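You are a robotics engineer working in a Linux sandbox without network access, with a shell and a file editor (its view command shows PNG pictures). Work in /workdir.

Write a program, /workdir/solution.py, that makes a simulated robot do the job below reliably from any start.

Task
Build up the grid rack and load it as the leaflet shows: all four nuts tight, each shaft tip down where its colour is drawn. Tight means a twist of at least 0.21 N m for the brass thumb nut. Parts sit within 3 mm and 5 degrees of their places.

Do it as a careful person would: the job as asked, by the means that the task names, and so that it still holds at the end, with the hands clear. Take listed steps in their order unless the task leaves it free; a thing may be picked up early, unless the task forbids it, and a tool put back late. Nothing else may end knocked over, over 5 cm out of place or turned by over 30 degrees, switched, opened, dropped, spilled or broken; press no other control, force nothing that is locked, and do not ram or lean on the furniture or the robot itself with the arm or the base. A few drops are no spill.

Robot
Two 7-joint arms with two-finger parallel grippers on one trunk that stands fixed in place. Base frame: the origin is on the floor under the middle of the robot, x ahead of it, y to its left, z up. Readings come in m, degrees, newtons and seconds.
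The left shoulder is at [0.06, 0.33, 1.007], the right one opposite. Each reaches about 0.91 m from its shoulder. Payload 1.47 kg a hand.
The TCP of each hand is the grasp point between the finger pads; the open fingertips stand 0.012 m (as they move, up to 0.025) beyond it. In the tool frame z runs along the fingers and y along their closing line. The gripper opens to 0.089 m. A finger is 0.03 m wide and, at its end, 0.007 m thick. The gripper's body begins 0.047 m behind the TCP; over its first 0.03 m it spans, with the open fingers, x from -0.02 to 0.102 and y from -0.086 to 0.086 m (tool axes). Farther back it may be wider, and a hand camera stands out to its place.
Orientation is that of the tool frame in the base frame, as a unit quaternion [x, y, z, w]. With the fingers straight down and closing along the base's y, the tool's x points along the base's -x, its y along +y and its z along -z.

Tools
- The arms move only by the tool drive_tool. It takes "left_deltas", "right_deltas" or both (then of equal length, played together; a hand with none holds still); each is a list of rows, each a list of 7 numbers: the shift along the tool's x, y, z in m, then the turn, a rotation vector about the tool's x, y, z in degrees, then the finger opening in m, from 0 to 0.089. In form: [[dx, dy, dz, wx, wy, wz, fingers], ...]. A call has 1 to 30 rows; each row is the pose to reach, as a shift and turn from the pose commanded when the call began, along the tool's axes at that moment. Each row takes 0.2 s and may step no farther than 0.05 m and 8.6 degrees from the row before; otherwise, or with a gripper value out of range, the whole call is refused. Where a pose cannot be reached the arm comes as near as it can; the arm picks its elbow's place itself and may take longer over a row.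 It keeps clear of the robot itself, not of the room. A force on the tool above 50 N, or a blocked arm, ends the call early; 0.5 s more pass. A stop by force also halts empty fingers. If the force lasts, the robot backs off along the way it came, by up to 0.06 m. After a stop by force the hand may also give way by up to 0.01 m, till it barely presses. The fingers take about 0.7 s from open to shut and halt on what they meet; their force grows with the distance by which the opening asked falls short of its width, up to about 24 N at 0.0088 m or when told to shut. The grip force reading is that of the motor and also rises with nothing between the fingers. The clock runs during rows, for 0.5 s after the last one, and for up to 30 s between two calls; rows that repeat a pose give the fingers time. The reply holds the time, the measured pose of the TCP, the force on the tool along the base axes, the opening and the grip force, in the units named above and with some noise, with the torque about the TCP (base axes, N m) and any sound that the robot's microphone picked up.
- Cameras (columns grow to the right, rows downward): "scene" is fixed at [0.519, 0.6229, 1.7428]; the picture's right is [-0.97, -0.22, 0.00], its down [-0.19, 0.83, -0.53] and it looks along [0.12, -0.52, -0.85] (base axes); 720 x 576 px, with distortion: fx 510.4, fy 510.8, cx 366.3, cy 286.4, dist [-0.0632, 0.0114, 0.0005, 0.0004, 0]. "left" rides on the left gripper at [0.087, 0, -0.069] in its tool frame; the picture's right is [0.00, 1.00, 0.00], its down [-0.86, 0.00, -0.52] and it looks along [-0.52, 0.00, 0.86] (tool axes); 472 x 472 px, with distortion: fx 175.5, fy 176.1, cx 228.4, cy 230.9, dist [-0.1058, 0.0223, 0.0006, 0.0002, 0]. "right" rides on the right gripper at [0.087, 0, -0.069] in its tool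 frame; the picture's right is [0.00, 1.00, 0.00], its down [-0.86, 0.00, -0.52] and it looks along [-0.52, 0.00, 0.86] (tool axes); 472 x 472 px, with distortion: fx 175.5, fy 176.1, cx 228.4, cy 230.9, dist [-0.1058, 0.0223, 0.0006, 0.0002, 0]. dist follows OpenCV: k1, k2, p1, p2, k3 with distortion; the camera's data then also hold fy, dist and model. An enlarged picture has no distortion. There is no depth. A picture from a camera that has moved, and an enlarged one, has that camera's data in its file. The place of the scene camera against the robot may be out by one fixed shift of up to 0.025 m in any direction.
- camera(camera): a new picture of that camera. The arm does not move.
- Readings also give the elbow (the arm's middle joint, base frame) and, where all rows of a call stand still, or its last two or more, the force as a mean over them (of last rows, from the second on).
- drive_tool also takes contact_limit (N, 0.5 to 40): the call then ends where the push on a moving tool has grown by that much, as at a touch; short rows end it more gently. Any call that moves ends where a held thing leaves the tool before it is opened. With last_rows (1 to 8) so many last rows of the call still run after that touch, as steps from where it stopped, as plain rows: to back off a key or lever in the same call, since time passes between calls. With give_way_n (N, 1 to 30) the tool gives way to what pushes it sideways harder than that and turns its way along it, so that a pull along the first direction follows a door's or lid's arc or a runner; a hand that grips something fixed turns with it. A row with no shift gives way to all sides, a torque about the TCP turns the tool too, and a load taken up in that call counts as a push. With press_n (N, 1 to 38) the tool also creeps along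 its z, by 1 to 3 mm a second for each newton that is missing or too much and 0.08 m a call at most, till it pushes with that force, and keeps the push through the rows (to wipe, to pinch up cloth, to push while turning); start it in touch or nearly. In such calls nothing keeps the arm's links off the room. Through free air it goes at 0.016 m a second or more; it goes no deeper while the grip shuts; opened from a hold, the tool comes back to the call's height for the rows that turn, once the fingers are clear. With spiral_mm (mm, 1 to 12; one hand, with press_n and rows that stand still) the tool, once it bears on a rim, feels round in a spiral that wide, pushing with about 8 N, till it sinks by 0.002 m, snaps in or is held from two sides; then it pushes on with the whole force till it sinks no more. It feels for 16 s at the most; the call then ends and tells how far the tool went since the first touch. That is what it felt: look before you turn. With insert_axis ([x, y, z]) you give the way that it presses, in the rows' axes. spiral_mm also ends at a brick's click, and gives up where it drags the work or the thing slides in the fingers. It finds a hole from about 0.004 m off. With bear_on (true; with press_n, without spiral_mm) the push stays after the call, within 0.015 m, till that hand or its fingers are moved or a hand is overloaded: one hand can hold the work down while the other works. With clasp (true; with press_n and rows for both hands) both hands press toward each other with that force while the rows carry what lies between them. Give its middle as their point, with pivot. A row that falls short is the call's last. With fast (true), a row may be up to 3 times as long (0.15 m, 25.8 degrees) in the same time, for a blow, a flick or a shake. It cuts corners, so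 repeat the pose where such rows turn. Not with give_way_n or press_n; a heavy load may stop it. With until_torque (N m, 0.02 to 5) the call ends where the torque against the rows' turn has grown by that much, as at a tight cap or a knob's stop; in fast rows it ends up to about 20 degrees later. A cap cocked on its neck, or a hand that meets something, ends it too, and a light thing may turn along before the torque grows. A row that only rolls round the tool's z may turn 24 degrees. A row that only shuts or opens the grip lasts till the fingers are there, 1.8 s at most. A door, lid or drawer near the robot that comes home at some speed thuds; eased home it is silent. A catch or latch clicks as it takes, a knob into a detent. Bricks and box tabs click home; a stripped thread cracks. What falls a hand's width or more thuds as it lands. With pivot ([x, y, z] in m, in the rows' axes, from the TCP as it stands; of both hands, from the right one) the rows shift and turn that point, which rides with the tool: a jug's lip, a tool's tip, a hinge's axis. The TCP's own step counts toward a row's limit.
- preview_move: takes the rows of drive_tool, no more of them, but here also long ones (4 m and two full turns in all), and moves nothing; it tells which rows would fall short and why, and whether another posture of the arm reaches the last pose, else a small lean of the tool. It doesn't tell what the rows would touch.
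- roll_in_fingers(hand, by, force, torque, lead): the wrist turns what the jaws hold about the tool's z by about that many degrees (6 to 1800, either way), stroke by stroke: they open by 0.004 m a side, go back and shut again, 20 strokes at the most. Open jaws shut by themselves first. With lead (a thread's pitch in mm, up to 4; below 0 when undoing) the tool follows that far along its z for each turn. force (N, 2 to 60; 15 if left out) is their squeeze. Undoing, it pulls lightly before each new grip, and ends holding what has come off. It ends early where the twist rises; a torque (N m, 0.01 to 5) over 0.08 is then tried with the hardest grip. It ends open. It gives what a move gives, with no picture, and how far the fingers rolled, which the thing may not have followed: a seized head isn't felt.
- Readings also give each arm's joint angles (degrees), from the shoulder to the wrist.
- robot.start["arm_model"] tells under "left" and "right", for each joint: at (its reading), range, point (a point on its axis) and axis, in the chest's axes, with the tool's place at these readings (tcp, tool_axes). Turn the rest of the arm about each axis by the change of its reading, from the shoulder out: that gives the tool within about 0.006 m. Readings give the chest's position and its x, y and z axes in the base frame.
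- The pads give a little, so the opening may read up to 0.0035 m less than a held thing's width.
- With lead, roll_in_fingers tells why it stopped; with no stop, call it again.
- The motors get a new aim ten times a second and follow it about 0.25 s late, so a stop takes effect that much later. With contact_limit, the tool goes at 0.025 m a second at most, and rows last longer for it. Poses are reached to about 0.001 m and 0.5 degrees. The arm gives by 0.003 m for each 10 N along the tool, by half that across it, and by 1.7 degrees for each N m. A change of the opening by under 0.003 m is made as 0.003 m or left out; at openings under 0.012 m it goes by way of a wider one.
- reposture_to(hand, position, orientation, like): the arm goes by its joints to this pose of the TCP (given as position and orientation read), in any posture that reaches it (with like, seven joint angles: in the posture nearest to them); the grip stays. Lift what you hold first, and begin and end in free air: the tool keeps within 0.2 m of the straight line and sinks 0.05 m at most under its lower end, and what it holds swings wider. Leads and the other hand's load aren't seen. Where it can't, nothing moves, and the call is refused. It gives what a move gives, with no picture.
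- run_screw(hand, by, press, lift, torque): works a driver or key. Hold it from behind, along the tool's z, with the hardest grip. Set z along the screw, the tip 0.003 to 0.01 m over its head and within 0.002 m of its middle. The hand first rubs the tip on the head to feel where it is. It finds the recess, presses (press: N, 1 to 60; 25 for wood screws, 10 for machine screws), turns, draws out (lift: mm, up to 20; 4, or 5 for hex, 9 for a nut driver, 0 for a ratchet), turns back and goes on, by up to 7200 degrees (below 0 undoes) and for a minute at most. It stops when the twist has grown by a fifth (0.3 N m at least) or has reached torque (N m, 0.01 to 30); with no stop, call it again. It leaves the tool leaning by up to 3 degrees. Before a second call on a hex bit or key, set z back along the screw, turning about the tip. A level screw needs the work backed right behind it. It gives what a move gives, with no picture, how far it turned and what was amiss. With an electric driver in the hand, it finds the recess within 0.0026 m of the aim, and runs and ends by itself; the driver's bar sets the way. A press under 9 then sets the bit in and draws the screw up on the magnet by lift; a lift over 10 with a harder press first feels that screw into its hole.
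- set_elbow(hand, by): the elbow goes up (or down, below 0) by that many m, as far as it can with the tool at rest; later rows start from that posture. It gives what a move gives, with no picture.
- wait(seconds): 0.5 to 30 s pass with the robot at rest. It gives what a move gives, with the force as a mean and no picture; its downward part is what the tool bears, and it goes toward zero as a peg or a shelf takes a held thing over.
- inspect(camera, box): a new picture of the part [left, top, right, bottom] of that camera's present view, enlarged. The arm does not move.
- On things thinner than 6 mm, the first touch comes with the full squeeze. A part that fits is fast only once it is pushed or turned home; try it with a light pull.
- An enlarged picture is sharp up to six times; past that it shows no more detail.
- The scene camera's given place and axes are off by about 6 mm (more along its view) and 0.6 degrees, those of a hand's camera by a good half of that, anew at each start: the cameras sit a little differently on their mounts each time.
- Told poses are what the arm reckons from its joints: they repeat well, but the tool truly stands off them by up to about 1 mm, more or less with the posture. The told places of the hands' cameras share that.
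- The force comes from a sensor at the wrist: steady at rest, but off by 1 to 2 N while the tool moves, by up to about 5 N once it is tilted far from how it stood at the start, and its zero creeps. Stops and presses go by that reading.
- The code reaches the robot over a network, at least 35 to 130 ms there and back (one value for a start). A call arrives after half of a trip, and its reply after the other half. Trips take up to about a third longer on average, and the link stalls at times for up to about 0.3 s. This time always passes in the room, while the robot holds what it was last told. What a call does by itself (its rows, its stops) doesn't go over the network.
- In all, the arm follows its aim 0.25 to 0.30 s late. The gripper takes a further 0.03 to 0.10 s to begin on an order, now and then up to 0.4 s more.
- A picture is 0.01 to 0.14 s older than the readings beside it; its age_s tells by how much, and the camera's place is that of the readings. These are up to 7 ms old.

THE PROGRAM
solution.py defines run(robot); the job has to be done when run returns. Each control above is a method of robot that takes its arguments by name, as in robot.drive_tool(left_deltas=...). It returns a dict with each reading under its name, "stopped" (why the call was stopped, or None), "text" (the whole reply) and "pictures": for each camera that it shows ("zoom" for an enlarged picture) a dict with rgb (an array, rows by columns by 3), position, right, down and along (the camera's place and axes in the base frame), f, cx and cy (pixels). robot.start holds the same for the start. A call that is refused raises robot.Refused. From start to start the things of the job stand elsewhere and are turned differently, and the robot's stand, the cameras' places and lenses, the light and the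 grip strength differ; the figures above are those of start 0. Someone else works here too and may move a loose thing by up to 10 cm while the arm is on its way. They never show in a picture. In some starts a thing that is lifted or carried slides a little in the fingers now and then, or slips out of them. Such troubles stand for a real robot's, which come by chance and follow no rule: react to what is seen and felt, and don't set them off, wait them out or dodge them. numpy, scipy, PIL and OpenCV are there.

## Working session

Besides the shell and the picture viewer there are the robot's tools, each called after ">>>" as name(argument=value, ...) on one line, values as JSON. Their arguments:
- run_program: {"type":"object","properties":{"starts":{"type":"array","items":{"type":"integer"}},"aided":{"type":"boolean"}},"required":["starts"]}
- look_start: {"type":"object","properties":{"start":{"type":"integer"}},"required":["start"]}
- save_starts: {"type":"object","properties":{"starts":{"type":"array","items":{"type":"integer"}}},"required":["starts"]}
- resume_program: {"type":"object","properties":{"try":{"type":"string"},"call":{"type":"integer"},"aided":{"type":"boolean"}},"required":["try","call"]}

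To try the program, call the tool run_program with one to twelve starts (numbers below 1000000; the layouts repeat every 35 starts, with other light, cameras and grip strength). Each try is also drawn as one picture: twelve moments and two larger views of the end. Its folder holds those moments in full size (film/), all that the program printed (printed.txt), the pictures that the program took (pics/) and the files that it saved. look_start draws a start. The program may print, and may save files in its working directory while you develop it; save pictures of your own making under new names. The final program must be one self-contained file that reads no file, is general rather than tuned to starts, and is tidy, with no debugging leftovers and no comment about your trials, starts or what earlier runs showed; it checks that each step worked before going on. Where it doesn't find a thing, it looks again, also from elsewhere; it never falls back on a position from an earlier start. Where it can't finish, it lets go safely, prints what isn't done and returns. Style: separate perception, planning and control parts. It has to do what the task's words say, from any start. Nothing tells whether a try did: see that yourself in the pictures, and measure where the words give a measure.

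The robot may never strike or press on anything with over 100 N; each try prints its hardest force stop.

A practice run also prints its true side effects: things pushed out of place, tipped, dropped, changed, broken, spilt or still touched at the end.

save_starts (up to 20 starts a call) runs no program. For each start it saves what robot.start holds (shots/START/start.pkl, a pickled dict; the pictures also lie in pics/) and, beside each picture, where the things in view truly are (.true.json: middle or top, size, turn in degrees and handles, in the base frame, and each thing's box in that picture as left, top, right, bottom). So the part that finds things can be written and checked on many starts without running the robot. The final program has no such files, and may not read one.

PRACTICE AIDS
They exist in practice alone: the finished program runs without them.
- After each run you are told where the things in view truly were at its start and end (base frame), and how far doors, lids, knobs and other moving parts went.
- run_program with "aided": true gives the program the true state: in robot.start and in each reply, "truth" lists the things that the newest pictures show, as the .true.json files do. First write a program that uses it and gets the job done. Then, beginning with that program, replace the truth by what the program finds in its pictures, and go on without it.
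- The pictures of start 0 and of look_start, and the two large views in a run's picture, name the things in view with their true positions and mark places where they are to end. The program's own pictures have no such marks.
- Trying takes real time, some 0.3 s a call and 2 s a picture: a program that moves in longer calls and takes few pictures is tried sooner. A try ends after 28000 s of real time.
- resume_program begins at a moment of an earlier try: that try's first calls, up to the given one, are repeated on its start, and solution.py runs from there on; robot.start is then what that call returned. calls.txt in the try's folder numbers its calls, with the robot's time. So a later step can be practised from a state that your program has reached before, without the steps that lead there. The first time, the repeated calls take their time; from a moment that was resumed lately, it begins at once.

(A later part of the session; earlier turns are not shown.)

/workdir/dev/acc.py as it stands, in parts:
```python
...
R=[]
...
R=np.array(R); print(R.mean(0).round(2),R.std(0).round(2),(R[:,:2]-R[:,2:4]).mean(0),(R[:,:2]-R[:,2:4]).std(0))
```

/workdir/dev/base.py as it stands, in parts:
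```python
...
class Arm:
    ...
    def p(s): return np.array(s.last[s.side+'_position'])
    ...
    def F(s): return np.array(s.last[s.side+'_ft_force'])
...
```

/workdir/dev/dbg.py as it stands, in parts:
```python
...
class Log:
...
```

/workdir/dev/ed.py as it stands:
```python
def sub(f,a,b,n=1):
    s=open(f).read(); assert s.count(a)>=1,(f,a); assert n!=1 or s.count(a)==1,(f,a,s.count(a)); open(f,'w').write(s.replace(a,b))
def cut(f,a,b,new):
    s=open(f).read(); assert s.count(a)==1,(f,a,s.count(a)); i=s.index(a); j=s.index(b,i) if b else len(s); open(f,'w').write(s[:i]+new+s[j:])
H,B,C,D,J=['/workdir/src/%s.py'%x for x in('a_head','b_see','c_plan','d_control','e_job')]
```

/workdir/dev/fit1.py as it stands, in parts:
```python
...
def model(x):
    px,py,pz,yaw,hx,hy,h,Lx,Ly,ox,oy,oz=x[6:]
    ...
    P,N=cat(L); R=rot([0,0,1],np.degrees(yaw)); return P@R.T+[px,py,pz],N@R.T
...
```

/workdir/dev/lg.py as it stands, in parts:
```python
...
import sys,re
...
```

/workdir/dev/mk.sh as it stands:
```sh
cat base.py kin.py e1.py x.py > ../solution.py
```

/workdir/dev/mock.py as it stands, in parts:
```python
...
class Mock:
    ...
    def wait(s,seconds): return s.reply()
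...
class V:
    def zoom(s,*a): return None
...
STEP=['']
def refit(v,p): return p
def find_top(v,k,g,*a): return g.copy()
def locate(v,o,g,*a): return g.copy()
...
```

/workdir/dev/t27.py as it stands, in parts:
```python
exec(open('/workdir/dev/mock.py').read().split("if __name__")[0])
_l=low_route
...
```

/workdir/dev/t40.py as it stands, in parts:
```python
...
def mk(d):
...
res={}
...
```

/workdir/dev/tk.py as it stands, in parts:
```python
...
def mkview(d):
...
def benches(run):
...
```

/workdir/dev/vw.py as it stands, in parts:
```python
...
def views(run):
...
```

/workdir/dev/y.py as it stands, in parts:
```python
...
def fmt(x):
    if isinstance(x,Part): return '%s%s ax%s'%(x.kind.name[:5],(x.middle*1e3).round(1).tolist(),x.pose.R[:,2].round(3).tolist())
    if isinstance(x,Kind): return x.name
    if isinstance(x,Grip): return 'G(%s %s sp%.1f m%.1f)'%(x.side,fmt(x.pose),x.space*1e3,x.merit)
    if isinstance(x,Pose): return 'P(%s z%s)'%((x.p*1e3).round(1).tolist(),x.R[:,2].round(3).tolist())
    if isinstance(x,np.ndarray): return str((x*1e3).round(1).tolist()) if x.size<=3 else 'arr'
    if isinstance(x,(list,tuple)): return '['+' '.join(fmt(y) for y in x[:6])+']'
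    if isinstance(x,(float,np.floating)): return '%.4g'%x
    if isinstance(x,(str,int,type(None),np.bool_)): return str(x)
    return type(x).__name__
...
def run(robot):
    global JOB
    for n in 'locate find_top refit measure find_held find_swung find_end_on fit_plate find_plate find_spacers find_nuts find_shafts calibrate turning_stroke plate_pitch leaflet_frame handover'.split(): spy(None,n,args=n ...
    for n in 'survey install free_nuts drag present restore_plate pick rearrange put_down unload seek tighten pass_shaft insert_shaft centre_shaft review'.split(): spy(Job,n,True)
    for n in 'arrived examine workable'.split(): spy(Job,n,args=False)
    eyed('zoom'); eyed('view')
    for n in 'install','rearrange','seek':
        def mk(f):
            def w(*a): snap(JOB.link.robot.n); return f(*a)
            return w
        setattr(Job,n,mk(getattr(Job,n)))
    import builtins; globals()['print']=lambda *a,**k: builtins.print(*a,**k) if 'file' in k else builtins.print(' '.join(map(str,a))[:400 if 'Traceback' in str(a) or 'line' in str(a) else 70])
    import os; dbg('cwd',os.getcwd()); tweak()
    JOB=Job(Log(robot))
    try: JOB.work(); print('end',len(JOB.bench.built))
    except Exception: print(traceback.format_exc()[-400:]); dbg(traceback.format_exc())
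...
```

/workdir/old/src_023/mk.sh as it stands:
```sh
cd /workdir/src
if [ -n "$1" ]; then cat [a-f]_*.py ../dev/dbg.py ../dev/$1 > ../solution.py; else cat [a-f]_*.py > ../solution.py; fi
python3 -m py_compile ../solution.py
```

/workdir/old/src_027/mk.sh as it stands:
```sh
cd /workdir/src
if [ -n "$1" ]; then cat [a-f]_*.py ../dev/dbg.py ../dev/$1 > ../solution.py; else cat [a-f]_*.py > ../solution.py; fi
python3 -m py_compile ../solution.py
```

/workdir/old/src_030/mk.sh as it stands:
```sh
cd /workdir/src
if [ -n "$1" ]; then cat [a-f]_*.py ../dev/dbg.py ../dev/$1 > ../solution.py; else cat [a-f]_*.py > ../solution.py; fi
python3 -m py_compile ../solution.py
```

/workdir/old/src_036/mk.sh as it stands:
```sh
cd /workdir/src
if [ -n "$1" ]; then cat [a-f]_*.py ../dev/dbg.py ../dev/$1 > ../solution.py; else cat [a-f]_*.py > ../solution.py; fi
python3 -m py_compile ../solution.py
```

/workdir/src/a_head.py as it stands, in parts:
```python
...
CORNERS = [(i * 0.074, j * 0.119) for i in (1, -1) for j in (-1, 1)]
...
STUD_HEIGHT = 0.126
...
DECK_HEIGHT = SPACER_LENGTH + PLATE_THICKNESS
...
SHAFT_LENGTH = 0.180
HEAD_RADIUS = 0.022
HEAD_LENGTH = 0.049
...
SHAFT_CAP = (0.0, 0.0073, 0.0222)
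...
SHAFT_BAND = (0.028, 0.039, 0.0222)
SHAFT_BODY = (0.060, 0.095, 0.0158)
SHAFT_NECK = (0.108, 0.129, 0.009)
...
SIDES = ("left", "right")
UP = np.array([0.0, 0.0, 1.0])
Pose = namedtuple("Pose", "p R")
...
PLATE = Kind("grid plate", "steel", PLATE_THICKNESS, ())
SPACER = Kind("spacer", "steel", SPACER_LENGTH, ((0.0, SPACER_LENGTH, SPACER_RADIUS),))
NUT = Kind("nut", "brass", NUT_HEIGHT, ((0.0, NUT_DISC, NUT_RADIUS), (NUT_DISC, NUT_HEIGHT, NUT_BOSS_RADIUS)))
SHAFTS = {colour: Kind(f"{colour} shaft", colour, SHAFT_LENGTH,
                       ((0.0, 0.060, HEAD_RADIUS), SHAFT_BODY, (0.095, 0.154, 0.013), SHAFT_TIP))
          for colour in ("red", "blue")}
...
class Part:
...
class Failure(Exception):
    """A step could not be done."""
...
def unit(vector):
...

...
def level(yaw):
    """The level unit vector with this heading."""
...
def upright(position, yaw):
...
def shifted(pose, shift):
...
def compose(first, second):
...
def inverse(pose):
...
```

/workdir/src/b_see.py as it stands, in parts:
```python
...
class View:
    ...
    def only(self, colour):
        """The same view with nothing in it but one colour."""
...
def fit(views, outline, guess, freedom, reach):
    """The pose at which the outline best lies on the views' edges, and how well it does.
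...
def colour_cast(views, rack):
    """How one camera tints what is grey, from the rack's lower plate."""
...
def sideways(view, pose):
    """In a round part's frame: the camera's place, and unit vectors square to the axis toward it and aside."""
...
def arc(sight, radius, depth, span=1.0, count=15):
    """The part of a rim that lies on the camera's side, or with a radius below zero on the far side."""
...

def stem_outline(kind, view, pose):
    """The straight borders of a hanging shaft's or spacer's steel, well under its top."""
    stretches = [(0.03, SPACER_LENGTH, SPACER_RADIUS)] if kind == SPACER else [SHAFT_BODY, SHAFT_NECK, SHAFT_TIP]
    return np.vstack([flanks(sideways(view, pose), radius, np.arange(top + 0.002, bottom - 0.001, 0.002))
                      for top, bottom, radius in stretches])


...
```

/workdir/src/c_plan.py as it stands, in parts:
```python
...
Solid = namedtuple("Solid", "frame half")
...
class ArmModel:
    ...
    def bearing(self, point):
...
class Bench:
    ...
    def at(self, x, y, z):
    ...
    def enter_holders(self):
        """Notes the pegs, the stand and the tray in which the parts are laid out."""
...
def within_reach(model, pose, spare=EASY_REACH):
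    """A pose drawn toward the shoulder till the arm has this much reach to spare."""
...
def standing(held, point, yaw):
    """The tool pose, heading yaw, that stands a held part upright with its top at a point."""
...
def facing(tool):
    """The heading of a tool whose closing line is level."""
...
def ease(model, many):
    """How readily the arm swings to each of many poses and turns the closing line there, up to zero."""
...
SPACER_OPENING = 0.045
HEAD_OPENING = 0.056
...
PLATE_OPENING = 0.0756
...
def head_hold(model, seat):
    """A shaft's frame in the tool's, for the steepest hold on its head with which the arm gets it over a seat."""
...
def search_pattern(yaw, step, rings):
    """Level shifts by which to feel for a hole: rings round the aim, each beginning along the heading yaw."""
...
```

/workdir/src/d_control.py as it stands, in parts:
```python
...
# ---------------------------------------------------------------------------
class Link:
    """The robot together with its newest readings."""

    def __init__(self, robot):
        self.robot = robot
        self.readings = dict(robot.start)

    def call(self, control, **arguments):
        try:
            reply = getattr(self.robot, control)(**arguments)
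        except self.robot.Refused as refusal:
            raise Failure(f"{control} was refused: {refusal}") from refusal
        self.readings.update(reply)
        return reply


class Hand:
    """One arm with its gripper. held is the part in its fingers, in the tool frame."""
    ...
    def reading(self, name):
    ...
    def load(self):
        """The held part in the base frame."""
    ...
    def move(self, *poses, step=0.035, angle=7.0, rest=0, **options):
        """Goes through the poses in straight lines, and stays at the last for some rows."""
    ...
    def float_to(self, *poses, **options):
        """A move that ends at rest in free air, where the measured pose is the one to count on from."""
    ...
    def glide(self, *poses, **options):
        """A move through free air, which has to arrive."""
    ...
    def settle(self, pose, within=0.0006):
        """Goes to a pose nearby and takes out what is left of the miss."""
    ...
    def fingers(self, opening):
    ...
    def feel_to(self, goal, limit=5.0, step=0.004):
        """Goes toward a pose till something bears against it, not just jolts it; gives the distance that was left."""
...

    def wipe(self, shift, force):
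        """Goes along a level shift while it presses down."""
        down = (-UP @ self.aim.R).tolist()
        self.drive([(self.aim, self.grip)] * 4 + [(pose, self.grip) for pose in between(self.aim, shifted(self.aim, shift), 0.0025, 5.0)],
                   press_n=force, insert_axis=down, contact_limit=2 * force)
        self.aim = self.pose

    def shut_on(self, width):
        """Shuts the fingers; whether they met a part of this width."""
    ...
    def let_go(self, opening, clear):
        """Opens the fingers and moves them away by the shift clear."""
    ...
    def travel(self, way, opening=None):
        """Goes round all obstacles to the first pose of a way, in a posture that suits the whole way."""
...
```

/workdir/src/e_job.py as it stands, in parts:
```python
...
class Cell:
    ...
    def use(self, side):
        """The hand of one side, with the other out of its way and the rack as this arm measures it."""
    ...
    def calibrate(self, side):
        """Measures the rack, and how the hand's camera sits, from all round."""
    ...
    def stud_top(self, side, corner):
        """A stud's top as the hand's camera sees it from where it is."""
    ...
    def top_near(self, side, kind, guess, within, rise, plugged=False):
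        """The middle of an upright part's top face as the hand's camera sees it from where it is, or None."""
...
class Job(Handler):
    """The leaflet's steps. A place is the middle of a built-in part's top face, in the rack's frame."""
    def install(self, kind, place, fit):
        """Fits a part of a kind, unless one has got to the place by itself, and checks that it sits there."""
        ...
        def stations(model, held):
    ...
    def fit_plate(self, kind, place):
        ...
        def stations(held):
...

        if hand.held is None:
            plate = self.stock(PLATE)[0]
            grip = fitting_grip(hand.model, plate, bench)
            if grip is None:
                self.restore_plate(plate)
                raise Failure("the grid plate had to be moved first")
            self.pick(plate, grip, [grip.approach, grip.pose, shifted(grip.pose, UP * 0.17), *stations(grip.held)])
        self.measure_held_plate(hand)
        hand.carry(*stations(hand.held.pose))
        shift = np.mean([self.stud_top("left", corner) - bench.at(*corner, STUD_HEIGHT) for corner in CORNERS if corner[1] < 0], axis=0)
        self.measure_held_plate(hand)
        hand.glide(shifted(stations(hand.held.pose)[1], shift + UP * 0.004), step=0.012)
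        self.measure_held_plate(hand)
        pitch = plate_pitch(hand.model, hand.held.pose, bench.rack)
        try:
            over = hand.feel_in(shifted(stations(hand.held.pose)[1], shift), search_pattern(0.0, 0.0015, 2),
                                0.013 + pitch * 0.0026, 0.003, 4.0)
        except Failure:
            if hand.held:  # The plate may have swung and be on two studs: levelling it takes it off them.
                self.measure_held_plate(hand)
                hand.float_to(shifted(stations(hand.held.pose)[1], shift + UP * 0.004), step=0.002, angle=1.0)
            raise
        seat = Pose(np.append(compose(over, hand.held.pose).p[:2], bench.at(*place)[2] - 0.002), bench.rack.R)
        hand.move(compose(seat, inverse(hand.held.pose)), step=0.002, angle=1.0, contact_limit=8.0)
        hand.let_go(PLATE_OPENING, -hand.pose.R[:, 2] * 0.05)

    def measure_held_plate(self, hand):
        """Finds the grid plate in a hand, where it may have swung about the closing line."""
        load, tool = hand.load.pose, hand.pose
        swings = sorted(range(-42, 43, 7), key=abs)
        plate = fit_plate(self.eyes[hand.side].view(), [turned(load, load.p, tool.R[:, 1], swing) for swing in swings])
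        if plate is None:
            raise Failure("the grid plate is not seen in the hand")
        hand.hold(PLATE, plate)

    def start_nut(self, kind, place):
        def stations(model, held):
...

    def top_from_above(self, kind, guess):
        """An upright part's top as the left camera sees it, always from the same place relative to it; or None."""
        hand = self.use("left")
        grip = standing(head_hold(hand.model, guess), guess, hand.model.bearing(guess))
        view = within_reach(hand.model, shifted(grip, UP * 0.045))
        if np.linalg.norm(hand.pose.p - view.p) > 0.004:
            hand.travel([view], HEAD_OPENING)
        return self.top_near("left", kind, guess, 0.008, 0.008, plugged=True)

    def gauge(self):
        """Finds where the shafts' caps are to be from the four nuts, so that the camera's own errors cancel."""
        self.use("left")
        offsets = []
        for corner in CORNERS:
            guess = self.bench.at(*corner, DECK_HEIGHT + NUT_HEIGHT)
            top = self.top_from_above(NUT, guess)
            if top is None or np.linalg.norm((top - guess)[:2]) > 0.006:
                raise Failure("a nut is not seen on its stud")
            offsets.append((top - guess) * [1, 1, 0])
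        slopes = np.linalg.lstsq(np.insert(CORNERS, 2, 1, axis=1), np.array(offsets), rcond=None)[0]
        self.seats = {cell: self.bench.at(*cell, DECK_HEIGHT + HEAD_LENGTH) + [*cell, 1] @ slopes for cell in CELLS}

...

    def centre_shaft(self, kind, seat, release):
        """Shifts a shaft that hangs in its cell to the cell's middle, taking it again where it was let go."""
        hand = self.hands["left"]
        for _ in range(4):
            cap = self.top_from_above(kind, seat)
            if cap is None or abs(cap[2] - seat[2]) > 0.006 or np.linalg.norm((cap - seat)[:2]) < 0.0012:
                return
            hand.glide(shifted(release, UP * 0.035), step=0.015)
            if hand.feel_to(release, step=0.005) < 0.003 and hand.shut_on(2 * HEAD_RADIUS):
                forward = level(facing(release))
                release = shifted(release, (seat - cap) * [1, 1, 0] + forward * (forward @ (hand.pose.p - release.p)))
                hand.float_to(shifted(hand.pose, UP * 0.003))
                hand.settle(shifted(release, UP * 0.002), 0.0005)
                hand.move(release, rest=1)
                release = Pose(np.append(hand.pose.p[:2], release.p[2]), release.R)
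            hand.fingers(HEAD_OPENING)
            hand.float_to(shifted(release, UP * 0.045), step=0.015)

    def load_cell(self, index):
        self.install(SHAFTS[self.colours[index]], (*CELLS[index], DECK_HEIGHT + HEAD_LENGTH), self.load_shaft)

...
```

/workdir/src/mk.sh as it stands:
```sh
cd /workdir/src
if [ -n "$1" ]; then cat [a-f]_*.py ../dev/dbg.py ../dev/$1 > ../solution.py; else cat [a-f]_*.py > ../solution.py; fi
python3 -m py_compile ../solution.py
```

```bash
cd /workdir; cp -r src old/src_038; cat > /tmp/e1.py <<'EOF'
exec(open('/workdir/dev/ed.py').read())
# perception: the lean of a standing shaft
sub(B,'''def stem_outline(kind, view, pose):''','''def find_axis(view, kind, cap):
    """The axis of a shaft that stands nearly upright, from the lower rims of its cap and its band as seen aslant."""
    view, pose, depths, middles = view.only(kind.colour), upright(cap, 0.0), (SHAFT_CAP[1], SHAFT_BAND_RIM), []
    for depth in depths:
        rim = arc(sideways(view, pose), SHAFT_BAND[2], depth, 1.13, 43)
        pose, quality = fit([view], rim, pose, (0.004, 0.004, 0, 0, 0, 0), 0.0025)
        if quality < 0.5:
            return UP
        middles.append(pose.p - UP * depth)
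    return unit(middles[0] - middles[1])


def stem_outline(kind, view, pose):''')
sub(H,'''SHAFT_BODY = (''','''SHAFT_BAND_RIM = 0.0386
SHAFT_BODY = (''')
# control
sub(D,'''    def wipe(self, shift, force):''','''    def ease_by(self, rise, free, limit):
        """Goes up or down in short steps, giving way to what pushes the load aside, till it is held back with limit.

        free is the force as it reads with the load in free air."""
        height = self.aim.p[2] + rise
        for _ in range(10 + int(abs(rise) / EASING_STEP)):
            push, step = self.reading("ft_force") - free, np.clip(height - self.aim.p[2], -EASING_STEP, EASING_STEP)
            aside = np.linalg.norm(push[:2])
            shift = np.append(push[:2] / aside * min(aside / SIDEWAYS_STIFFNESS, 0.001) if aside > 1.2 else (0.0, 0.0),
                              step if -push[2] * np.sign(step) < limit else 0.0)
            if np.linalg.norm(shift) < 1e-5:
                return
            self.move(shifted(self.aim, shift), rest=2)

    def wipe(self, shift, force):''')
sub(D,'''class Link:
''','''EASING_STEP = 0.0015
SIDEWAYS_STIFFNESS = 5000.0


class Link:
''')
# job: the plate
cut(J,'''        shift = np.mean([self.stud_top("left", corner)''','''    def measure_held_plate(self, hand):''','''        self.measure_held_plate(hand)
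        hand.glide(shifted(stations(hand.held.pose)[1], UP * 0.004), step=0.012)
        self.measure_held_plate(hand)
        if not any(self.thread_plate(hand, shifted(stations(hand.held.pose)[1], shift))
                   for shift in search_pattern(0.0, 0.002, 2)):
            raise Failure("the grid plate did not go onto the studs")
        seat = Pose(np.append(compose(hand.aim, hand.held.pose).p[:2], bench.at(*place)[2] - 0.002), bench.rack.R)
        hand.move(compose(seat, inverse(hand.held.pose)), step=0.002, angle=1.0, contact_limit=8.0)
        hand.let_go(PLATE_OPENING, -hand.pose.R[:, 2] * 0.05)

    def thread_plate(self, hand, over):
        """Lowers the grid plate from a tool pose; whether all four studs came through. If not, it is lifted off."""
        def heights():
            """Of the plate's corner holes over the studs' tops."""
            with contextlib.suppress(Failure):
                self.measure_held_plate(hand)
            return np.array([at(hand.load.pose, *corner)[2] for corner in CORNERS]) - self.bench.at(0, 0, STUD_HEIGHT)[2]

        hand.settle(over)
        free = hand.reading("ft_force")
        hand.ease_by(-0.006 - heights().max(), free, 1.4)
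        lowered = heights()
        if lowered.max() < -0.0015:
            return True
        hand.ease_by(0.008 - lowered.min(), free, 6.0)
        hand.ease_by(max(0.0, 0.007 - heights().min()), free, 6.0)
        return False

''')
# job: the shafts
cut(J,'''    def top_from_above(self, kind, guess):''','''    def gauge(self):''','''    def overlook(self, top, back=0.0):
        """Brings the left camera over a part's top, always to the same place relative to it, or so far back from there."""
        hand = self.use("left")
        yaw = hand.model.bearing(top)
        above = within_reach(hand.model, shifted(standing(head_hold(hand.model, top), top, yaw), UP * 0.045))
        view = shifted(above, (UP * 0.15 - level(yaw)) * back)
        if np.linalg.norm(hand.pose.p - view.p) > 0.004:
            hand.travel([view], HEAD_OPENING)

    def top_from_above(self, kind, guess):
        """An upright part's top as the left camera sees it from right above, or None."""
        self.overlook(guess)
        return self.top_near("left", kind, guess, 0.008, 0.008, plugged=True)

''')
cut(J,'''    def centre_shaft(self, kind, seat, release):''','''    def load_cell(self, index):''','''    def shaft_offsets(self, kind, seat):
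        """How far the cap, the flange and the middle of the shaft in a cell lie off the cell's axis; or None."""
        self.overlook(seat, 0.09)
        front = self.eyes["left"].zoom(seat - UP * 0.02, 0.04)
        cap = self.top_from_above(kind, seat)
        if cap is None or abs(cap[2] - seat[2]) > 0.006:
            return None
        return (cap - np.outer((0.0, HEAD_LENGTH, SHAFT_LENGTH / 2), find_axis(front, kind, cap)) - seat) * [1, 1, 0]

    def centre_shaft(self, kind, seat, release):
        """Shifts a shaft till its flange lies flat in the middle of its cell, taking it again where it was let go."""
        hand = self.hands["left"]
        for allowed in np.linspace(0.0014, 0.0026, 7):
            offsets = self.shaft_offsets(kind, seat)
            if offsets is None or np.linalg.norm(offsets, axis=1).max() < allowed:
                return
            hand.glide(shifted(release, UP * 0.035), step=0.015)
            if hand.feel_to(release, step=0.005) < 0.003 and hand.shut_on(2 * HEAD_RADIUS):
                forward = level(facing(release))
                release = shifted(release, forward * (forward @ (hand.pose.p - release.p)) - offsets[1])
                hand.float_to(shifted(hand.pose, UP * 0.003))
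                hand.settle(shifted(release, UP * 0.002), 0.0005)
                hand.move(release, rest=1)
                release = Pose(np.append(hand.pose.p[:2], release.p[2]), release.R)
            hand.fingers(HEAD_OPENING)
            hand.float_to(shifted(release, UP * 0.045), step=0.015)

''')
sub('/workdir/dev/mock.py','def refit(v,p): return p','def refit(v,p): return p\ndef find_axis(v,k,c): return UP')
sub('/workdir/dev/y.py',"'locate find_top refit","'find_axis locate find_top refit")
sub('/workdir/dev/y.py',"centre_shaft review'","centre_shaft thread_plate review'")
sub('/workdir/dev/y.py',"'arrived examine workable'","'arrived examine workable shaft_offsets'")
sub('/workdir/dev/y.py',"if x.size<=3 else 'arr'","if x.size<=9 else 'arr'")
EOF
python /tmp/e1.py; sh src/mk.sh y.py
cat > dev/t42.py <<'EOF'
exec(open('/workdir/dev/t40.py').read().split('out=[]')[0])
out=[]
for st_ in T:
    V=views(f'038_start{st_}'); ks=sorted(V)[-6:]
    for k,(n,col) in enumerate(zip(ks,'red blue blue red blue red'.split())):
        v=mk(V[n]); seat=V[n]['args'][0]; cap=find_top(v,SHAFTS[col],seat,.008,0.0)
        to=v.pose.p-cap; sl=np.degrees(np.arctan2(np.hypot(*to[:2]),to[2])); u=unit(to*[1,1,0]); w=np.cross(UP,u)
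        if sl<18: continue
        d=-find_axis(v,SHAFTS[col],cap+[.001,-.0005,0])*90; r=np.append(res[st_,k],0)
        out.append((st_,k,sl,d@u,d@w,r@u,r@w))
for o in sorted(out,key=lambda o:o[2]): print('%d %d sl%.0f est %5.1f %5.1f  res %5.1f %5.1f'%o)
EOF
export OMP_NUM_THREADS=1; (python dev/mock.py 0 | grep -v "CLOSE tighten" > /tmp/m0.txt 2>&1 &  python dev/mock.py 9 | grep -v "CLOSE tighten" > /tmp/m9.txt 2>&1 & python dev/t42.py; wait); cat /tmp/m0.txt /tmp/m9.txt; sed -n 266,300p src/c_plan.py
```

```text
31 5 sl19 est  -0.3   0.2  res   0.7  -0.0
33 5 sl19 est  -0.6  -0.0  res   0.4  -0.4
24 5 sl19 est   0.0   0.0  res   0.6  -0.9
30 5 sl19 est  -0.2   0.9  res   0.1   0.9
27 5 sl19 est   0.6   1.6  res   1.1   1.3
34 5 sl19 est   1.1   1.7  res   1.1   1.4
25 5 sl20 est   0.0   0.0  res   0.1   0.2
23 5 sl20 est  -0.3   0.4  res  -0.3  -0.1
29 5 sl20 est  -5.9  -0.8  res  -1.0   0.3
28 5 sl20 est  -0.6   0.3  res  -0.2   0.5
32 5 sl20 est  -4.8  -3.2  res  -0.4   0.5
25 3 sl21 est  -0.5   0.4  res  -0.6   1.2
23 3 sl21 est  -0.1  -0.1  res   0.0  -0.1
34 3 sl21 est   0.5   0.4  res   0.4   0.2
33 3 sl22 est  -0.1   0.4  res  -0.5   0.5
27 3 sl22 est  -0.2   0.1  res   0.5  -0.5
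27 2 sl22 est  -0.5  -0.3  res  -0.1   0.1
29 2 sl22 est  -0.5  -0.5  res  -0.0   0.5
32 3 sl22 est   0.0   0.0  res   0.4  -0.2
28 3 sl22 est   0.2   1.8  res   0.3   2.1
30 3 sl22 est   0.0   0.0  res   0.1   0.3
24 3 sl22 est   0.5   0.6  res   0.7   0.9
31 3 sl23 est  -0.3  -0.0  res   0.1  -0.2
29 3 sl23 est  -0.3   0.4  res   0.7  -0.5
31 2 sl23 est  -0.2  -0.4  res   0.2   0.3
34 2 sl23 est  -0.7   0.2  res   0.2   0.3
24 2 sl23 est   0.0   0.0  res   0.6   0.5
33 2 sl23 est  -0.2  -0.5  res  -0.5   0.3
28 2 sl23 est  -0.1  -0.9  res  -0.1  -0.7
25 2 sl24 est  -0.7  -0.2  res   0.2  -0.1
32 2 sl24 est  -0.4  -0.4  res  -0.1  -0.3
23 2 sl24 est  -0.3  -0.4  res  -0.1   0.1
34 0 sl24 est   0.4   0.3  res   0.0  -0.1
27 0 sl24 est  -0.1   0.1  res   0.4  -0.1
30 2 sl24 est  -0.5   0.3  res  -0.6  -0.3
29 0 sl25 est   0.5  -0.1  res   0.1  -0.9
25 0 sl25 est  -0.3  -0.1  res  -0.2  -0.5
33 0 sl25 est   0.1  -0.1  res   0.2  -0.5
28 0 sl25 est  -0.5  -0.5  res  -0.4  -0.2
23 0 sl25 est  -0.1   0.0  res  -0.1   0.1
31 0 sl25 est  -0.1  -0.0  res   0.4  -0.4
32 0 sl25 est   0.1  -0.3  res  -0.0   0.3
24 0 sl26 est   0.0  -0.3  res   0.4   0.3
30 0 sl27 est  -1.1   0.1  res  -0.9  -0.4
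start 0 [0.72 0.08 0.78]
   stroke (30, 35)
   stroke (20, 50)
   stroke (0, 65)
   stroke (0, 65)
   done t=1212 repostures 28 flipped [] picks lllllrlrlrrrrrr cpu 42
start 9 [0.77 0.08 0.78]
   stroke (48, 30)
   stroke (40, 35)
   stroke (10, 55)
   stroke (0, 65)
   done t=1153 repostures 23 flipped ['fit_spacer_1', 'fit_spacer_2'] picks lllllllllrrrrrr cpu 38
class Bench:
    """Where the things are."""

    def __init__(self, rack):
        self.rack = rack
        self.fixtures = {}
        self.plate_stand = None
        self.loose, self.built, self.lost = [], [], []

    @property
    def table(self):
        return self.rack.p[2] - TABLE_DEPTH

    def at(self, x, y, z):
        return at(self.rack, x, y, z)

    def inward(self, points):
        """How far points lie from the table's front edge."""
        return (points - self.rack.p) @ self.rack.R[:, 0] - TABLE_FRONT

    def obstacles(self, but=None):
        """All that stands on the table, but for one part."""
        solids = [slab(self.rack, PLATE_HALF, -TABLE_DEPTH, 0), slab(self.rack, (0.075, 0.148), -TABLE_DEPTH, -0.01)]
        solids += [slab(upright(self.at(*corner, 0), 0), [STUD_RADIUS], 0, STUD_HEIGHT) for corner in CORNERS]
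        solids.append(slab(self.rack, NEST_HALF, -TABLE_DEPTH, FLANGE_HEIGHT - TABLE_DEPTH))
        solids += [solid for fixture in self.fixtures.values() for solid in fixture]
        return solids + [solid for part in self.loose + self.built if part is not but for solid in part_solids(part)]

    def solids(self, but=None):
        return [slab(self.rack, (1.0, 1.0), -0.2, -TABLE_DEPTH), *self.obstacles(but)]

    def without(self, part):
        bench = copy.copy(self)
        bench.loose = [other for other in self.loose if other is not part]
        return bench
```

```bash
cd /workdir; cat > dev/t43.py <<'EOF'
exec(open('/workdir/dev/tk.py').read()); 
ims=[]
for st_,k in ((29,5),(32,5),(32,3),(30,3),(24,2),(30,0)):
    V=views(f'038_start{st_}'); n=sorted(V)[-6:][k]; v=mkview(V[n]); col='red blue blue red blue red'.split()[k]
    ims.append(np.vstack([cv2.resize(x.rgb.clip(0,255).astype(np.uint8),(260,260),interpolation=cv2.INTER_AREA) for x in (v,v.only(col))]))
Image.fromarray(np.hstack(ims)).save('/workdir/pics/band.png')
EOF
OMP_NUM_THREADS=1 python dev/t43.py
```

```text
(no output)
```

View /workdir/pics/band.png

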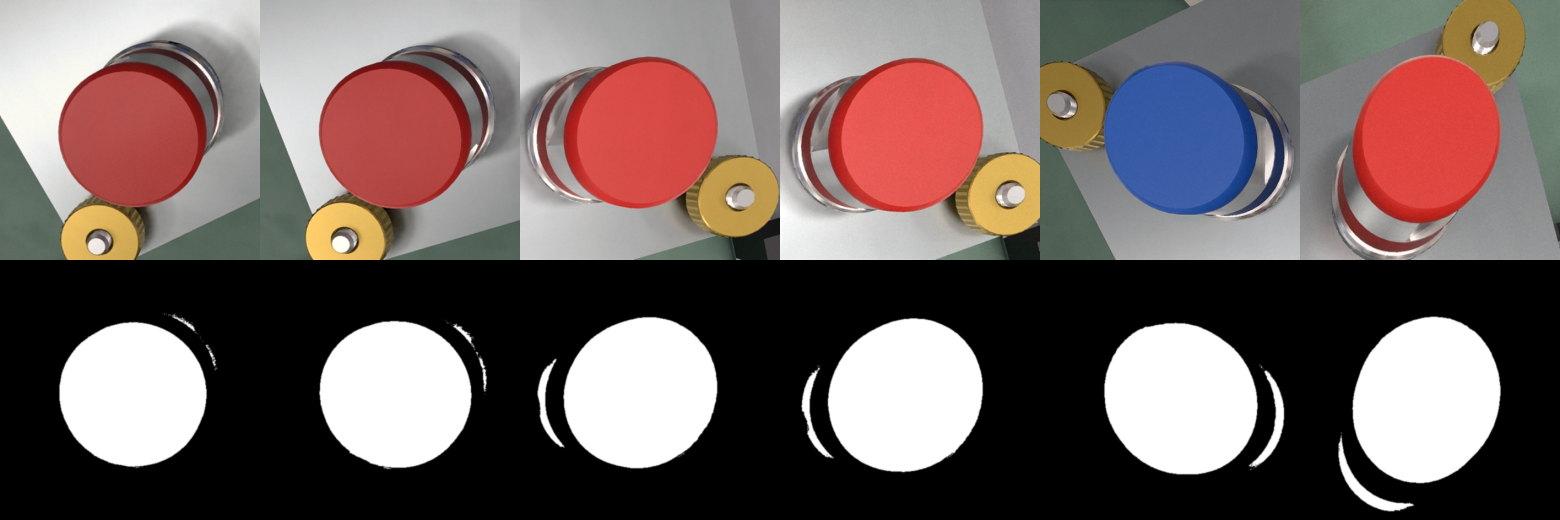

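```bash
cd /workdir; cat > /tmp/e2.py <<'EOF'
exec(open('/workdir/dev/ed.py').read())
sub(J,'self.overlook(seat, 0.09)','self.overlook(seat, 0.11)')
sub(J,'- release.p)) - offsets[1])','- release.p)) - np.clip(offsets[1], -0.003, 0.003))')
EOF
python /tmp/e2.py
cat > dev/mkres.py <<'EOF'
# mkres.py RUN CALL : state literal for a resumed try
exec(open('/workdir/dev/tk.py').read())
import sys,base64
run,call=sys.argv[1],int(sys.argv[2]); V=views(run); B=benches(run); b=B[call]; out={'racks':{},'eyes':{}}
for side in SIDES:
    ks=[int(m[1]) for l in open(f'/workdir/runs/{run}/log.txt') for m in [re.match(r"#(\d+) inspect \{'camera': '%s'"%side,l)] if m][:6]
    vs=[mkview(V[k]) for k in ks]; mount,rack,q=calibrate(vs,Pose(*V[ks[-1]]['rack'])); out['racks'][side]=tuple(rack); out['eyes'][side]=(mount,colour_cast(vs,rack)); print(side,rack.p,q,file=sys.stderr)
P=lambda L:[(p.kind.name,tuple(p.pose)) for p in L]
out.update(loose=P(b.loose),built=P(b.built),fix={k:[(tuple(s.frame),s.half) for s in v] for k,v in b.fixtures.items()})
out['start']=pickle.load(open('/workdir/shots/0/start.pkl','rb'))['arm_model']
print('STATE=pickle.loads(__import__("base64").b64decode(%r))'%base64.b64encode(pickle.dumps(out)))
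EOF
OMP_NUM_THREADS=1 python dev/mkres.py 038_start26 117 > /tmp/state.py; wc -c /tmp/state.py; sed -n 114,135p src/c_plan.py; sed -n 300,345p src/c_plan.py; sed -n 1,3p runs/038_start26/calls.txt | cut -c1-200; sed -n 115,120p runs/038_start26/calls.txt | cut -c1-200; python dev/lg.py 038_start26 112 121
```

```text
15540 /tmp/state.py
class ArmModel:
    """Kinematics of one arm; every method works on many postures at once."""

    def __init__(self, start, side):
        self.side, model = side, start["arm_model"][side]
        chest, axes = np.array(start["chest position"]), np.array(start["chest axes"])
        self.zero = np.array(model["at"])
        self.low, self.high = np.array(model["range"]).T
        self.points = chest + np.array(model["point"]) @ axes
        self.axes = np.array([unit(axis) for axis in model["axis"]]) @ axes
        self.tcp = chest + np.array(model["tcp"]) @ axes
        self.tool = Rotation.from_matrix((np.array(model["tool_axes"]) @ axes).T).as_matrix()
        self.cross = np.array([np.cross(np.eye(3), axis) for axis in self.axes])
        self.shoulder = self.points[0]
        self.stretch = (np.linalg.norm(self.points[3] - self.shoulder)
                        + np.linalg.norm(self.points[4] - self.points[3]))
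        self.handedness = np.sign(self.axes[4] @ (self.points[3] - self.points[4]))
        wrist = self.tool.T @ (self.tcp - self.points[4])
        self.wrist_back, self.wrist_aside = wrist[2], np.hypot(wrist[0], wrist[1])

    def bearing(self, point):
        return heading(point - self.shoulder)
        return bench

    def finished(self):
        """The bench as it will be once the grid plate is on the rack."""
        bench = copy.copy(self)
        bench.loose = [part for part in self.loose if part.kind not in (SPACER, PLATE)]
        bench.fixtures = {**self.fixtures, "rack": [slab(self.rack, PLATE_HALF, 0, DECK_HEIGHT)]}
        return bench

    def enter(self, parts):
        """Takes newly seen parts for loose ones."""
        self.loose = apart(self.built + parts + self.loose)[len(self.built):]

    def lose(self, part):
        """Notes that a loose part has to be seen again before it counts as anywhere."""
        self.loose.remove(part)
        self.lost.append(part)

    def enter_holders(self):
        """Notes the pegs, the stand and the tray in which the parts are laid out."""
        solids = self.fixtures["holders"] = []

        def block(point, yaw, half, height):
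            solids.append(slab(upright(np.append(point[:2], self.table), yaw), half, 0, height))

        for part in self.loose:
            if part.kind == SPACER:
                block(part.middle, heading(self.rack.R[:, 0]), (0.018, 0.033), SPACER_STAND_HEIGHT)
                block(part.middle, 0, [STUD_RADIUS], 0.038)
            elif part.kind == PLATE:
                self.plate_stand = upright(part.pose.p, wrapped(heading(part.pose.R[:, 0]), 180))
                for y, half in ((-0.04, (0.08, 0.006)), (0.04, (0.08, 0.006)), (0.0, (0.006, 0.04))):
                    block(at(part.pose, 0, y), heading(part.pose.R[:, 0]), half, PLATE_STAND_HEIGHT)
            elif part.kind != NUT:
                for depth, half, height in ((0.004, 0.004, 0.028), (0.1665, 0.0065, 0.045), (0.087, 0.087, 0.003)):
                    block(at(part.pose, 0, 0, -depth), heading(part.pose.R[:, 2]), (half, 0.029), height)

    def explains(self, sighting, kind):
        """Whether the leaflet, or a known part that looks alike, lies on a line of sight."""
        alike = [part for part in self.loose + self.built
                 if part.kind == kind or (kind == SPACER and part.kind.colour in SHAFTS)]
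        if clearance(sighting.line, 0.0, [solid for part in alike for solid in part_solids(part)]) < -0.001:
            return True
        return clearance(sighting.line, 0.0, self.fixtures.get("leaflet", [])) < 0.0

    def hover(self, part):
1 0.2 s camera
2 6.5 s drive_tool
3 9.8 s reposture_to
115 233.1 s drive_tool
116 235.3 s drive_tool
117 235.4 s inspect
118 236.6 s drive_tool
119 242.8 s drive_tool
120 242.9 s camera
112  l:4 p697.7,200.9,1001.2 F-0.1,0.8,-0.8 w22
113  l:7,c:4.0 p698.1,199.9,987.0 F-1.3,-0.6,-1.0 w22
114  l:24,c:7.0 p697.4,199.3,872.6 F-3.5,-0.7,2.9 w22
115  l:1 p697.3,199.4,872.5 F0.1,1.2,0.2 w46
116  l:8 p697.9,199.2,933.0 F-0.2,1.0,0.2 w46
>> find_top [spacer [695.4,198.8,885.5]] -> [696.2,198.8,888.0] 0.1s
>> arrived  -> True 0.1s
== install [grid plate [0 0 0.109] method]
>> arrived  -> False 0.0s
>> arrived  -> False 0.0s
>> plate_pitch  -> 2 0.0s
== pick [grid [779.9,410.0,763.2] ax[0.009,0.003,1.0] G(left P([779.2,411.2,770.5] z[0.111,-0.203,-0.973]) sp15.0 m0.0)]
118  l:1 p697.9,199.3,932.9 F-0.3,0.9,0.4 w76
119  l:26 p773.1,419.4,809.6 F-0.5,0.5,0.3 w76
>> refit [grid [779.9,410.0,763.2] ax[0.009,0.003,1.0]] -> grid [780.0,409.8,763.6] ax[0.003,-0.0,1.0] 0.0s
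121  l:4 p774.8,419.1,810.0 F-0.5,0.3,0.9 w76left [0.7693 0.0797 0.7795] 0.8616071428571429
right [0.7685 0.0804 0.7802] 0.8533231474407945
```

```bash
cd /workdir; cat /tmp/state.py > dev/x11.py; cat >> dev/x11.py <<'EOF'
def run(robot):
    R=Log(robot); st=dict(robot.start); st['pictures']={}
    for n in 'left','right','scene':
        r=robot.camera(camera=n); st['pictures'][n]=r['pictures'][n]
    r=robot.wait(seconds=0.5); st.update({k:v for k,v in r.items() if k!='pictures'}); st.setdefault('arm_model',STATE['start']); R.start=st
    J=Job(R); K={k.name:k for k in (PLATE,SPACER,NUT,*SHAFTS.values())}; P=lambda L:[Part(K[k],Pose(*p)) for k,p in L]; b=J.bench
    J.racks={s:Pose(*v) for s,v in STATE['racks'].items()}; b.rack=J.racks['left']
    for s,(m,c) in STATE['eyes'].items(): J.eyes[s].mount,J.eyes[s].cast=m,c
    b.loose,b.built=P(STATE['loose']),P(STATE['built']); b.enter_holders(); b.fixtures={k:[Solid(Pose(*f),h) for f,h in v] for k,v in STATE['fix'].items()}
    h=J.hands['left']; h.grip=SPACER_OPENING
    tp=Job.thread_plate; ease=Hand.ease_by; first=[1]; tr=[]
    mv=Hand.move
    def heights(): return np.round((np.array([at(h.load.pose,*c)[2] for c in CORNERS])-b.at(0,0,STUD_HEIGHT)[2])*1e3,1)
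    def ez(s,rise,free,limit):
        n=R.n; F=[]
        def m(s,*a,**k): r=mv(s,*a,**k); F.append(s.reading('ft_force')-free); return r
        Hand.move=m
        try: ease(s,rise,free,limit)
        finally: Hand.move=mv
        if F: F=np.array(F); print('  ease %.1f n%d lat%.1f z%.1f..%.1f'%(rise*1e3,len(F),np.linalg.norm(F[:,:2],axis=1).max(),F[:,2].min(),F[:,2].max()),end='')
    Hand.ease_by=ez
    def thread(s,hand,over):
        if first:
            first.pop(); plate=compose(over,hand.held.pose)
            for off in (0,0),(2.7,-2.3),(-2,0),(0,2.5),(4,0),(2,0),(0,-3.5),(-3,1):
                o=compose(shifted(plate,np.array([*off,0])/1e3),inverse(hand.held.pose)); hand.settle(o); free=hand.reading('ft_force'); print(off,end='')
                ok=tp(s,hand,o); print(' ->',ok,heights(),R.n)
                if ok: ease(hand,.008-heights().min()/1e3,free,6.0); s.measure_held_plate(hand)
            over=compose(shifted(plate,np.array([.003,.002,0])),inverse(hand.held.pose)); print('search from 3,2')
            sp=[shifted(plate,np.array([.003,.002,0])+d) for d in search_pattern(0.,.002,2)]
            for k,p in enumerate(sp):
                if tp(s,hand,compose(p,inverse(hand.held.pose))): print(' in at',k); return True
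                print(' ',heights())
            return False
        return tp(s,hand,over)
    Job.thread_plate=thread
    J.install(PLATE,(0,0,DECK_HEIGHT),J.fit_plate); print('built',J.bench.built[-1].kind.name,R.n)
EOF
sh src/mk.sh x11.py
```

```text
(no output)
```

>>> resume_program(try="038_start26", call=117)

```text
start 26: the program ran to its end; ended at 445 s after 193 calls; force stops 0; side effects: none; picture: runs/039_start26/film.png
truly, at the start (base frame, m): grid plate middle [0.78, 0.41, 0.763], turned -90.0 degrees; tall spacer middle [0.632, 0.487, 0.799], turned -90.0 degrees; tall spacer middle [0.632, 0.422, 0.799], turned -90.0 degrees; tall spacer middle [0.632, 0.357, 0.799], turned -90.0 degrees; tall spacer middle [0.632, 0.292, 0.799], turned -90.0 degrees; red banded shaft middle [0.71, -0.14, 0.78], turned 0.0 degrees; blue banded shaft middle [0.71, -0.198, 0.78], turned 0.0 degrees; blue banded shaft middle [0.71, -0.256, 0.78], turned 0.0 degrees; red banded shaft middle [0.71, -0.314, 0.78], turned 0.0 degrees; blue banded shaft middle [0.71, -0.372, 0.78], turned 0.0 degrees; red banded shaft middle [0.71, -0.43, 0.78], turned 0.0 degrees; brass thumb nut middle [0.629, 0.137, 0.747], turned 51.0 degrees; brass thumb nut middle [0.613, -0.001, 0.747], turned 131.0 degrees; brass thumb nut middle [0.645, 0.071, 0.747], turned -11.0 degrees; brass thumb nut middle [0.61, -0.062, 0.747], turned -108.0 degrees
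truly, at the end (base frame, m): grid plate middle [0.771, 0.081, 0.888], turned -90.0 degrees; tall spacer middle [0.696, 0.199, 0.834], turned -87.0 degrees; tall spacer middle [0.696, -0.039, 0.834], turned -131.0 degrees; tall spacer middle [0.844, 0.2, 0.834], turned -100.0 degrees; tall spacer middle [0.845, -0.039, 0.834], turned -115.0 degrees; red banded shaft middle [0.71, -0.14, 0.78], turned 0.0 degrees; blue banded shaft middle [0.71, -0.198, 0.78], turned 0.0 degrees; blue banded shaft middle [0.71, -0.256, 0.78], turned 0.0 degrees; red banded shaft middle [0.71, -0.314, 0.78], turned 0.0 degrees; blue banded shaft middle [0.71, -0.372, 0.78], turned 0.0 degrees; red banded shaft middle [0.71, -0.43, 0.78], turned 0.0 degrees; brass thumb nut middle [0.629, 0.137, 0.747], turned 51.0 degrees; brass thumb nut middle [0.613, -0.001, 0.747], turned 131.0 degrees; brass thumb nut middle [0.645, 0.071, 0.747], turned -11.0 degrees; brass thumb nut middle [0.61, -0.062, 0.747], turned -108.0 degrees; leaflet middle [1.124, 0.051, 0.873], turned -103.0 degrees
(0, 0)  ease -19.7 n14 lat0.9 z0.1..0.6 -> True [ -6.2  -6.8 -11.1 -11.8] 31
(2.7, -2.3)  ease -20.4 n2 lat0.5 z0.7..2.7  ease 1.5 n2 lat0.2 z0.5..0.9 -> False [12.6 12.4  7.2  7. ] 55
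(-2, 0)  ease -19.8 n2 lat1.2 z0.5..2.7  ease 1.9 n2 lat0.4 z0.8..0.9  ease 0.4 n1 lat0.4 z0.7..0.7 -> False [12.  11.8  7.1  7. ] 64
(0, 2.5)  ease -19.5 n7 lat1.8 z-0.2..5.2  ease 1.5 n2 lat1.0 z1.2..2.3  ease 0.9 n1 lat0.8 z-0.4..-0.4 -> False [10.5 10.5  6.7  6.6] 78
(4, 0)  ease -19.4 n2 lat0.2 z0.1..1.9  ease 1.4 n1 lat0.6 z1.2..1.2  ease 0.2 n1 lat0.4 z1.0..1.0 -> False [10.2 10.8  6.2  6.8] 86
(2, 0)  ease -19.5 n2 lat0.7 z0.2..2.8  ease 1.8 n2 lat1.2 z0.2..0.4  ease 0.4 n1 lat0.4 z-0.1..-0.1 -> False [11.6 11.4  6.8  6.7] 95
(0, -3.5)  ease -20.8 n8 lat1.9 z-0.2..5.4  ease 1.7 n2 lat0.2 z0.4..0.8  ease 0.1 n1 lat0.1 z-0.1..-0.1 -> False [10.2 10.4  6.5  6.7] 111
(-3, 1)  ease -19.4 n6 lat1.7 z0.2..6.0  ease 1.7 n2 lat1.1 z2.0..2.8  ease 0.8 n1 lat0.4 z0.4..0.4 -> False [11.9 11.6  6.8  6.4] 126
search from 3,2
  ease -20.2 n2 lat0.3 z0.1..2.8  ease 1.5 n1 lat0.2 z0.2..0.2  [11.9 11.6  7.6  7.2]
  ease -19.5 n1 lat1.0 z2.1..2.1  ease 1.1 n1 lat0.6 z0.3..0.3  [13.2 13.3  7.8  7.9]
  ease -19.8 n2 lat1.1 z0.1..2.9  ease 1.5 n2 lat0.2 z0.2..0.2  [11.8 11.8  7.1  7.2]
  ease -19.0 n2 lat0.7 z-0.1..1.5  ease 1.3 n1 lat0.4 z-0.6..-0.6  [12.6 12.3  8.1  7.9]
  ease -19.6 n1 lat0.8 z2.5..2.5  ease 1.4 n1 lat0.6 z0.4..0.4  [12.2 12.5  7.2  7.5]
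  ease -19.5 n14 lat2.2 z-0.9..0.9 in at 5
built grid plate 189
```

```bash
cd /workdir; cat > /tmp/e3.py <<'EOF'
exec(open('/workdir/dev/ed.py').read())
sub(J,'for shift in search_pattern(0.0, 0.002, 2)):','for shift in search_pattern(0.0, 0.0015, 2)):')
sub(J,'''        hand.settle(over)
        free =''','''        hand.settle(shifted(over, UP * 0.002))
        free =''')
sub(J,'hand.ease_by(0.008 - lowered.min(), free, 6.0)','hand.ease_by(0.010 - lowered.min(), free, 6.0)')
sub(J,'max(0.0, 0.007 - heights().min())','max(0.0, 0.008 - heights().min())')
EOF
python /tmp/e3.py; sh src/mk.sh; python - <<'EOF'
import re,ast,collections
s=open('/workdir/solution.py').read(); t=ast.parse(s)
names=collections.Counter(re.findall(r'[A-Za-z_]\w*',s))
for n in ast.walk(t):
    if isinstance(n,(ast.FunctionDef,ast.ClassDef)) and names[n.name]<2: print('unused',n.name)
    if isinstance(n,ast.Assign):
        for x in ast.walk(n.targets[0]):
            if isinstance(x,ast.Name) and names[x.id]<2: print('unused',x.id)
    if isinstance(n,ast.alias) and names[n.asname or n.name]<2: print('unused import',n.name)
L=[len(l) for l in s.split('\n')]; print(len(L),[sum(x>k for x in L) for k in (100,120,130,140)])
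EOF
python -m pyflakes solution.py 2>&1 | head; grep -n "#" solution.py | grep -v "^[0-9]*:# ---" | cut -c1-160
```

```text
unused run
2937 [329, 73, 22, 3]
python3.13: No module named pyflakes
24:# Sizes of the parts. The rack's frame has its origin in the middle of the
25:# lower plate's top face, x toward the back row and y to the left.
58:# A part's frame has its origin in the middle of its top face and z pointing out of it.
59:# A round stretch is given by two depths under that face and a radius.
67:# The leaflet's board leans back; its view from above is drawn to scale.
74:# The hand, in the tool frame.
218:# Perception
220:# Hue, its spread, the least and the most saturation, and the least brightness.
307:# An outline is an array of rows: a point of an edge, and the direction along that edge.
750:# A place in a view where a part may lie: points along the line of sight, the depths under
751:# the part's top face at which that line may meet its axis, and the ways that axis may point.
888:# Planning
950:# A box has three half sizes; a cylinder has a radius and half its length.
995:# Spheres along the forearm: how far back from the wrist, how far aside, and the radius.
1428:# Ways to hold a round part: tool poses in its frame with their merits, its width and the opening to come with.
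1430:# A way to take a part; held is the part's frame in the tool's.
1432:# A way to shift a part along the table: with a fingertip to "hook" a nut's bore or to "push", or with both to "tow".
1460:# At this tilt the hand's camera looks straight down a spacer's bore.
1477:# A shaft would swing if it were lifted by one of its ends, but it can be towed by them.
1589:# The hand's edges stand out between its spheres, and a thin stud can catch on them.
1822:# Control
2050:# Twists in N m: a nut that has met the plate, what the leaflet asks for, and that with a good margin.
2183:# The job
2186:# Views are given by the swing round the target and the slant from straight down.
```

```bash
cd /workdir; sh src/mk.sh y.py; rm -rf old/src_040; cp -r src old/src_040
```

```text
(no output)
```

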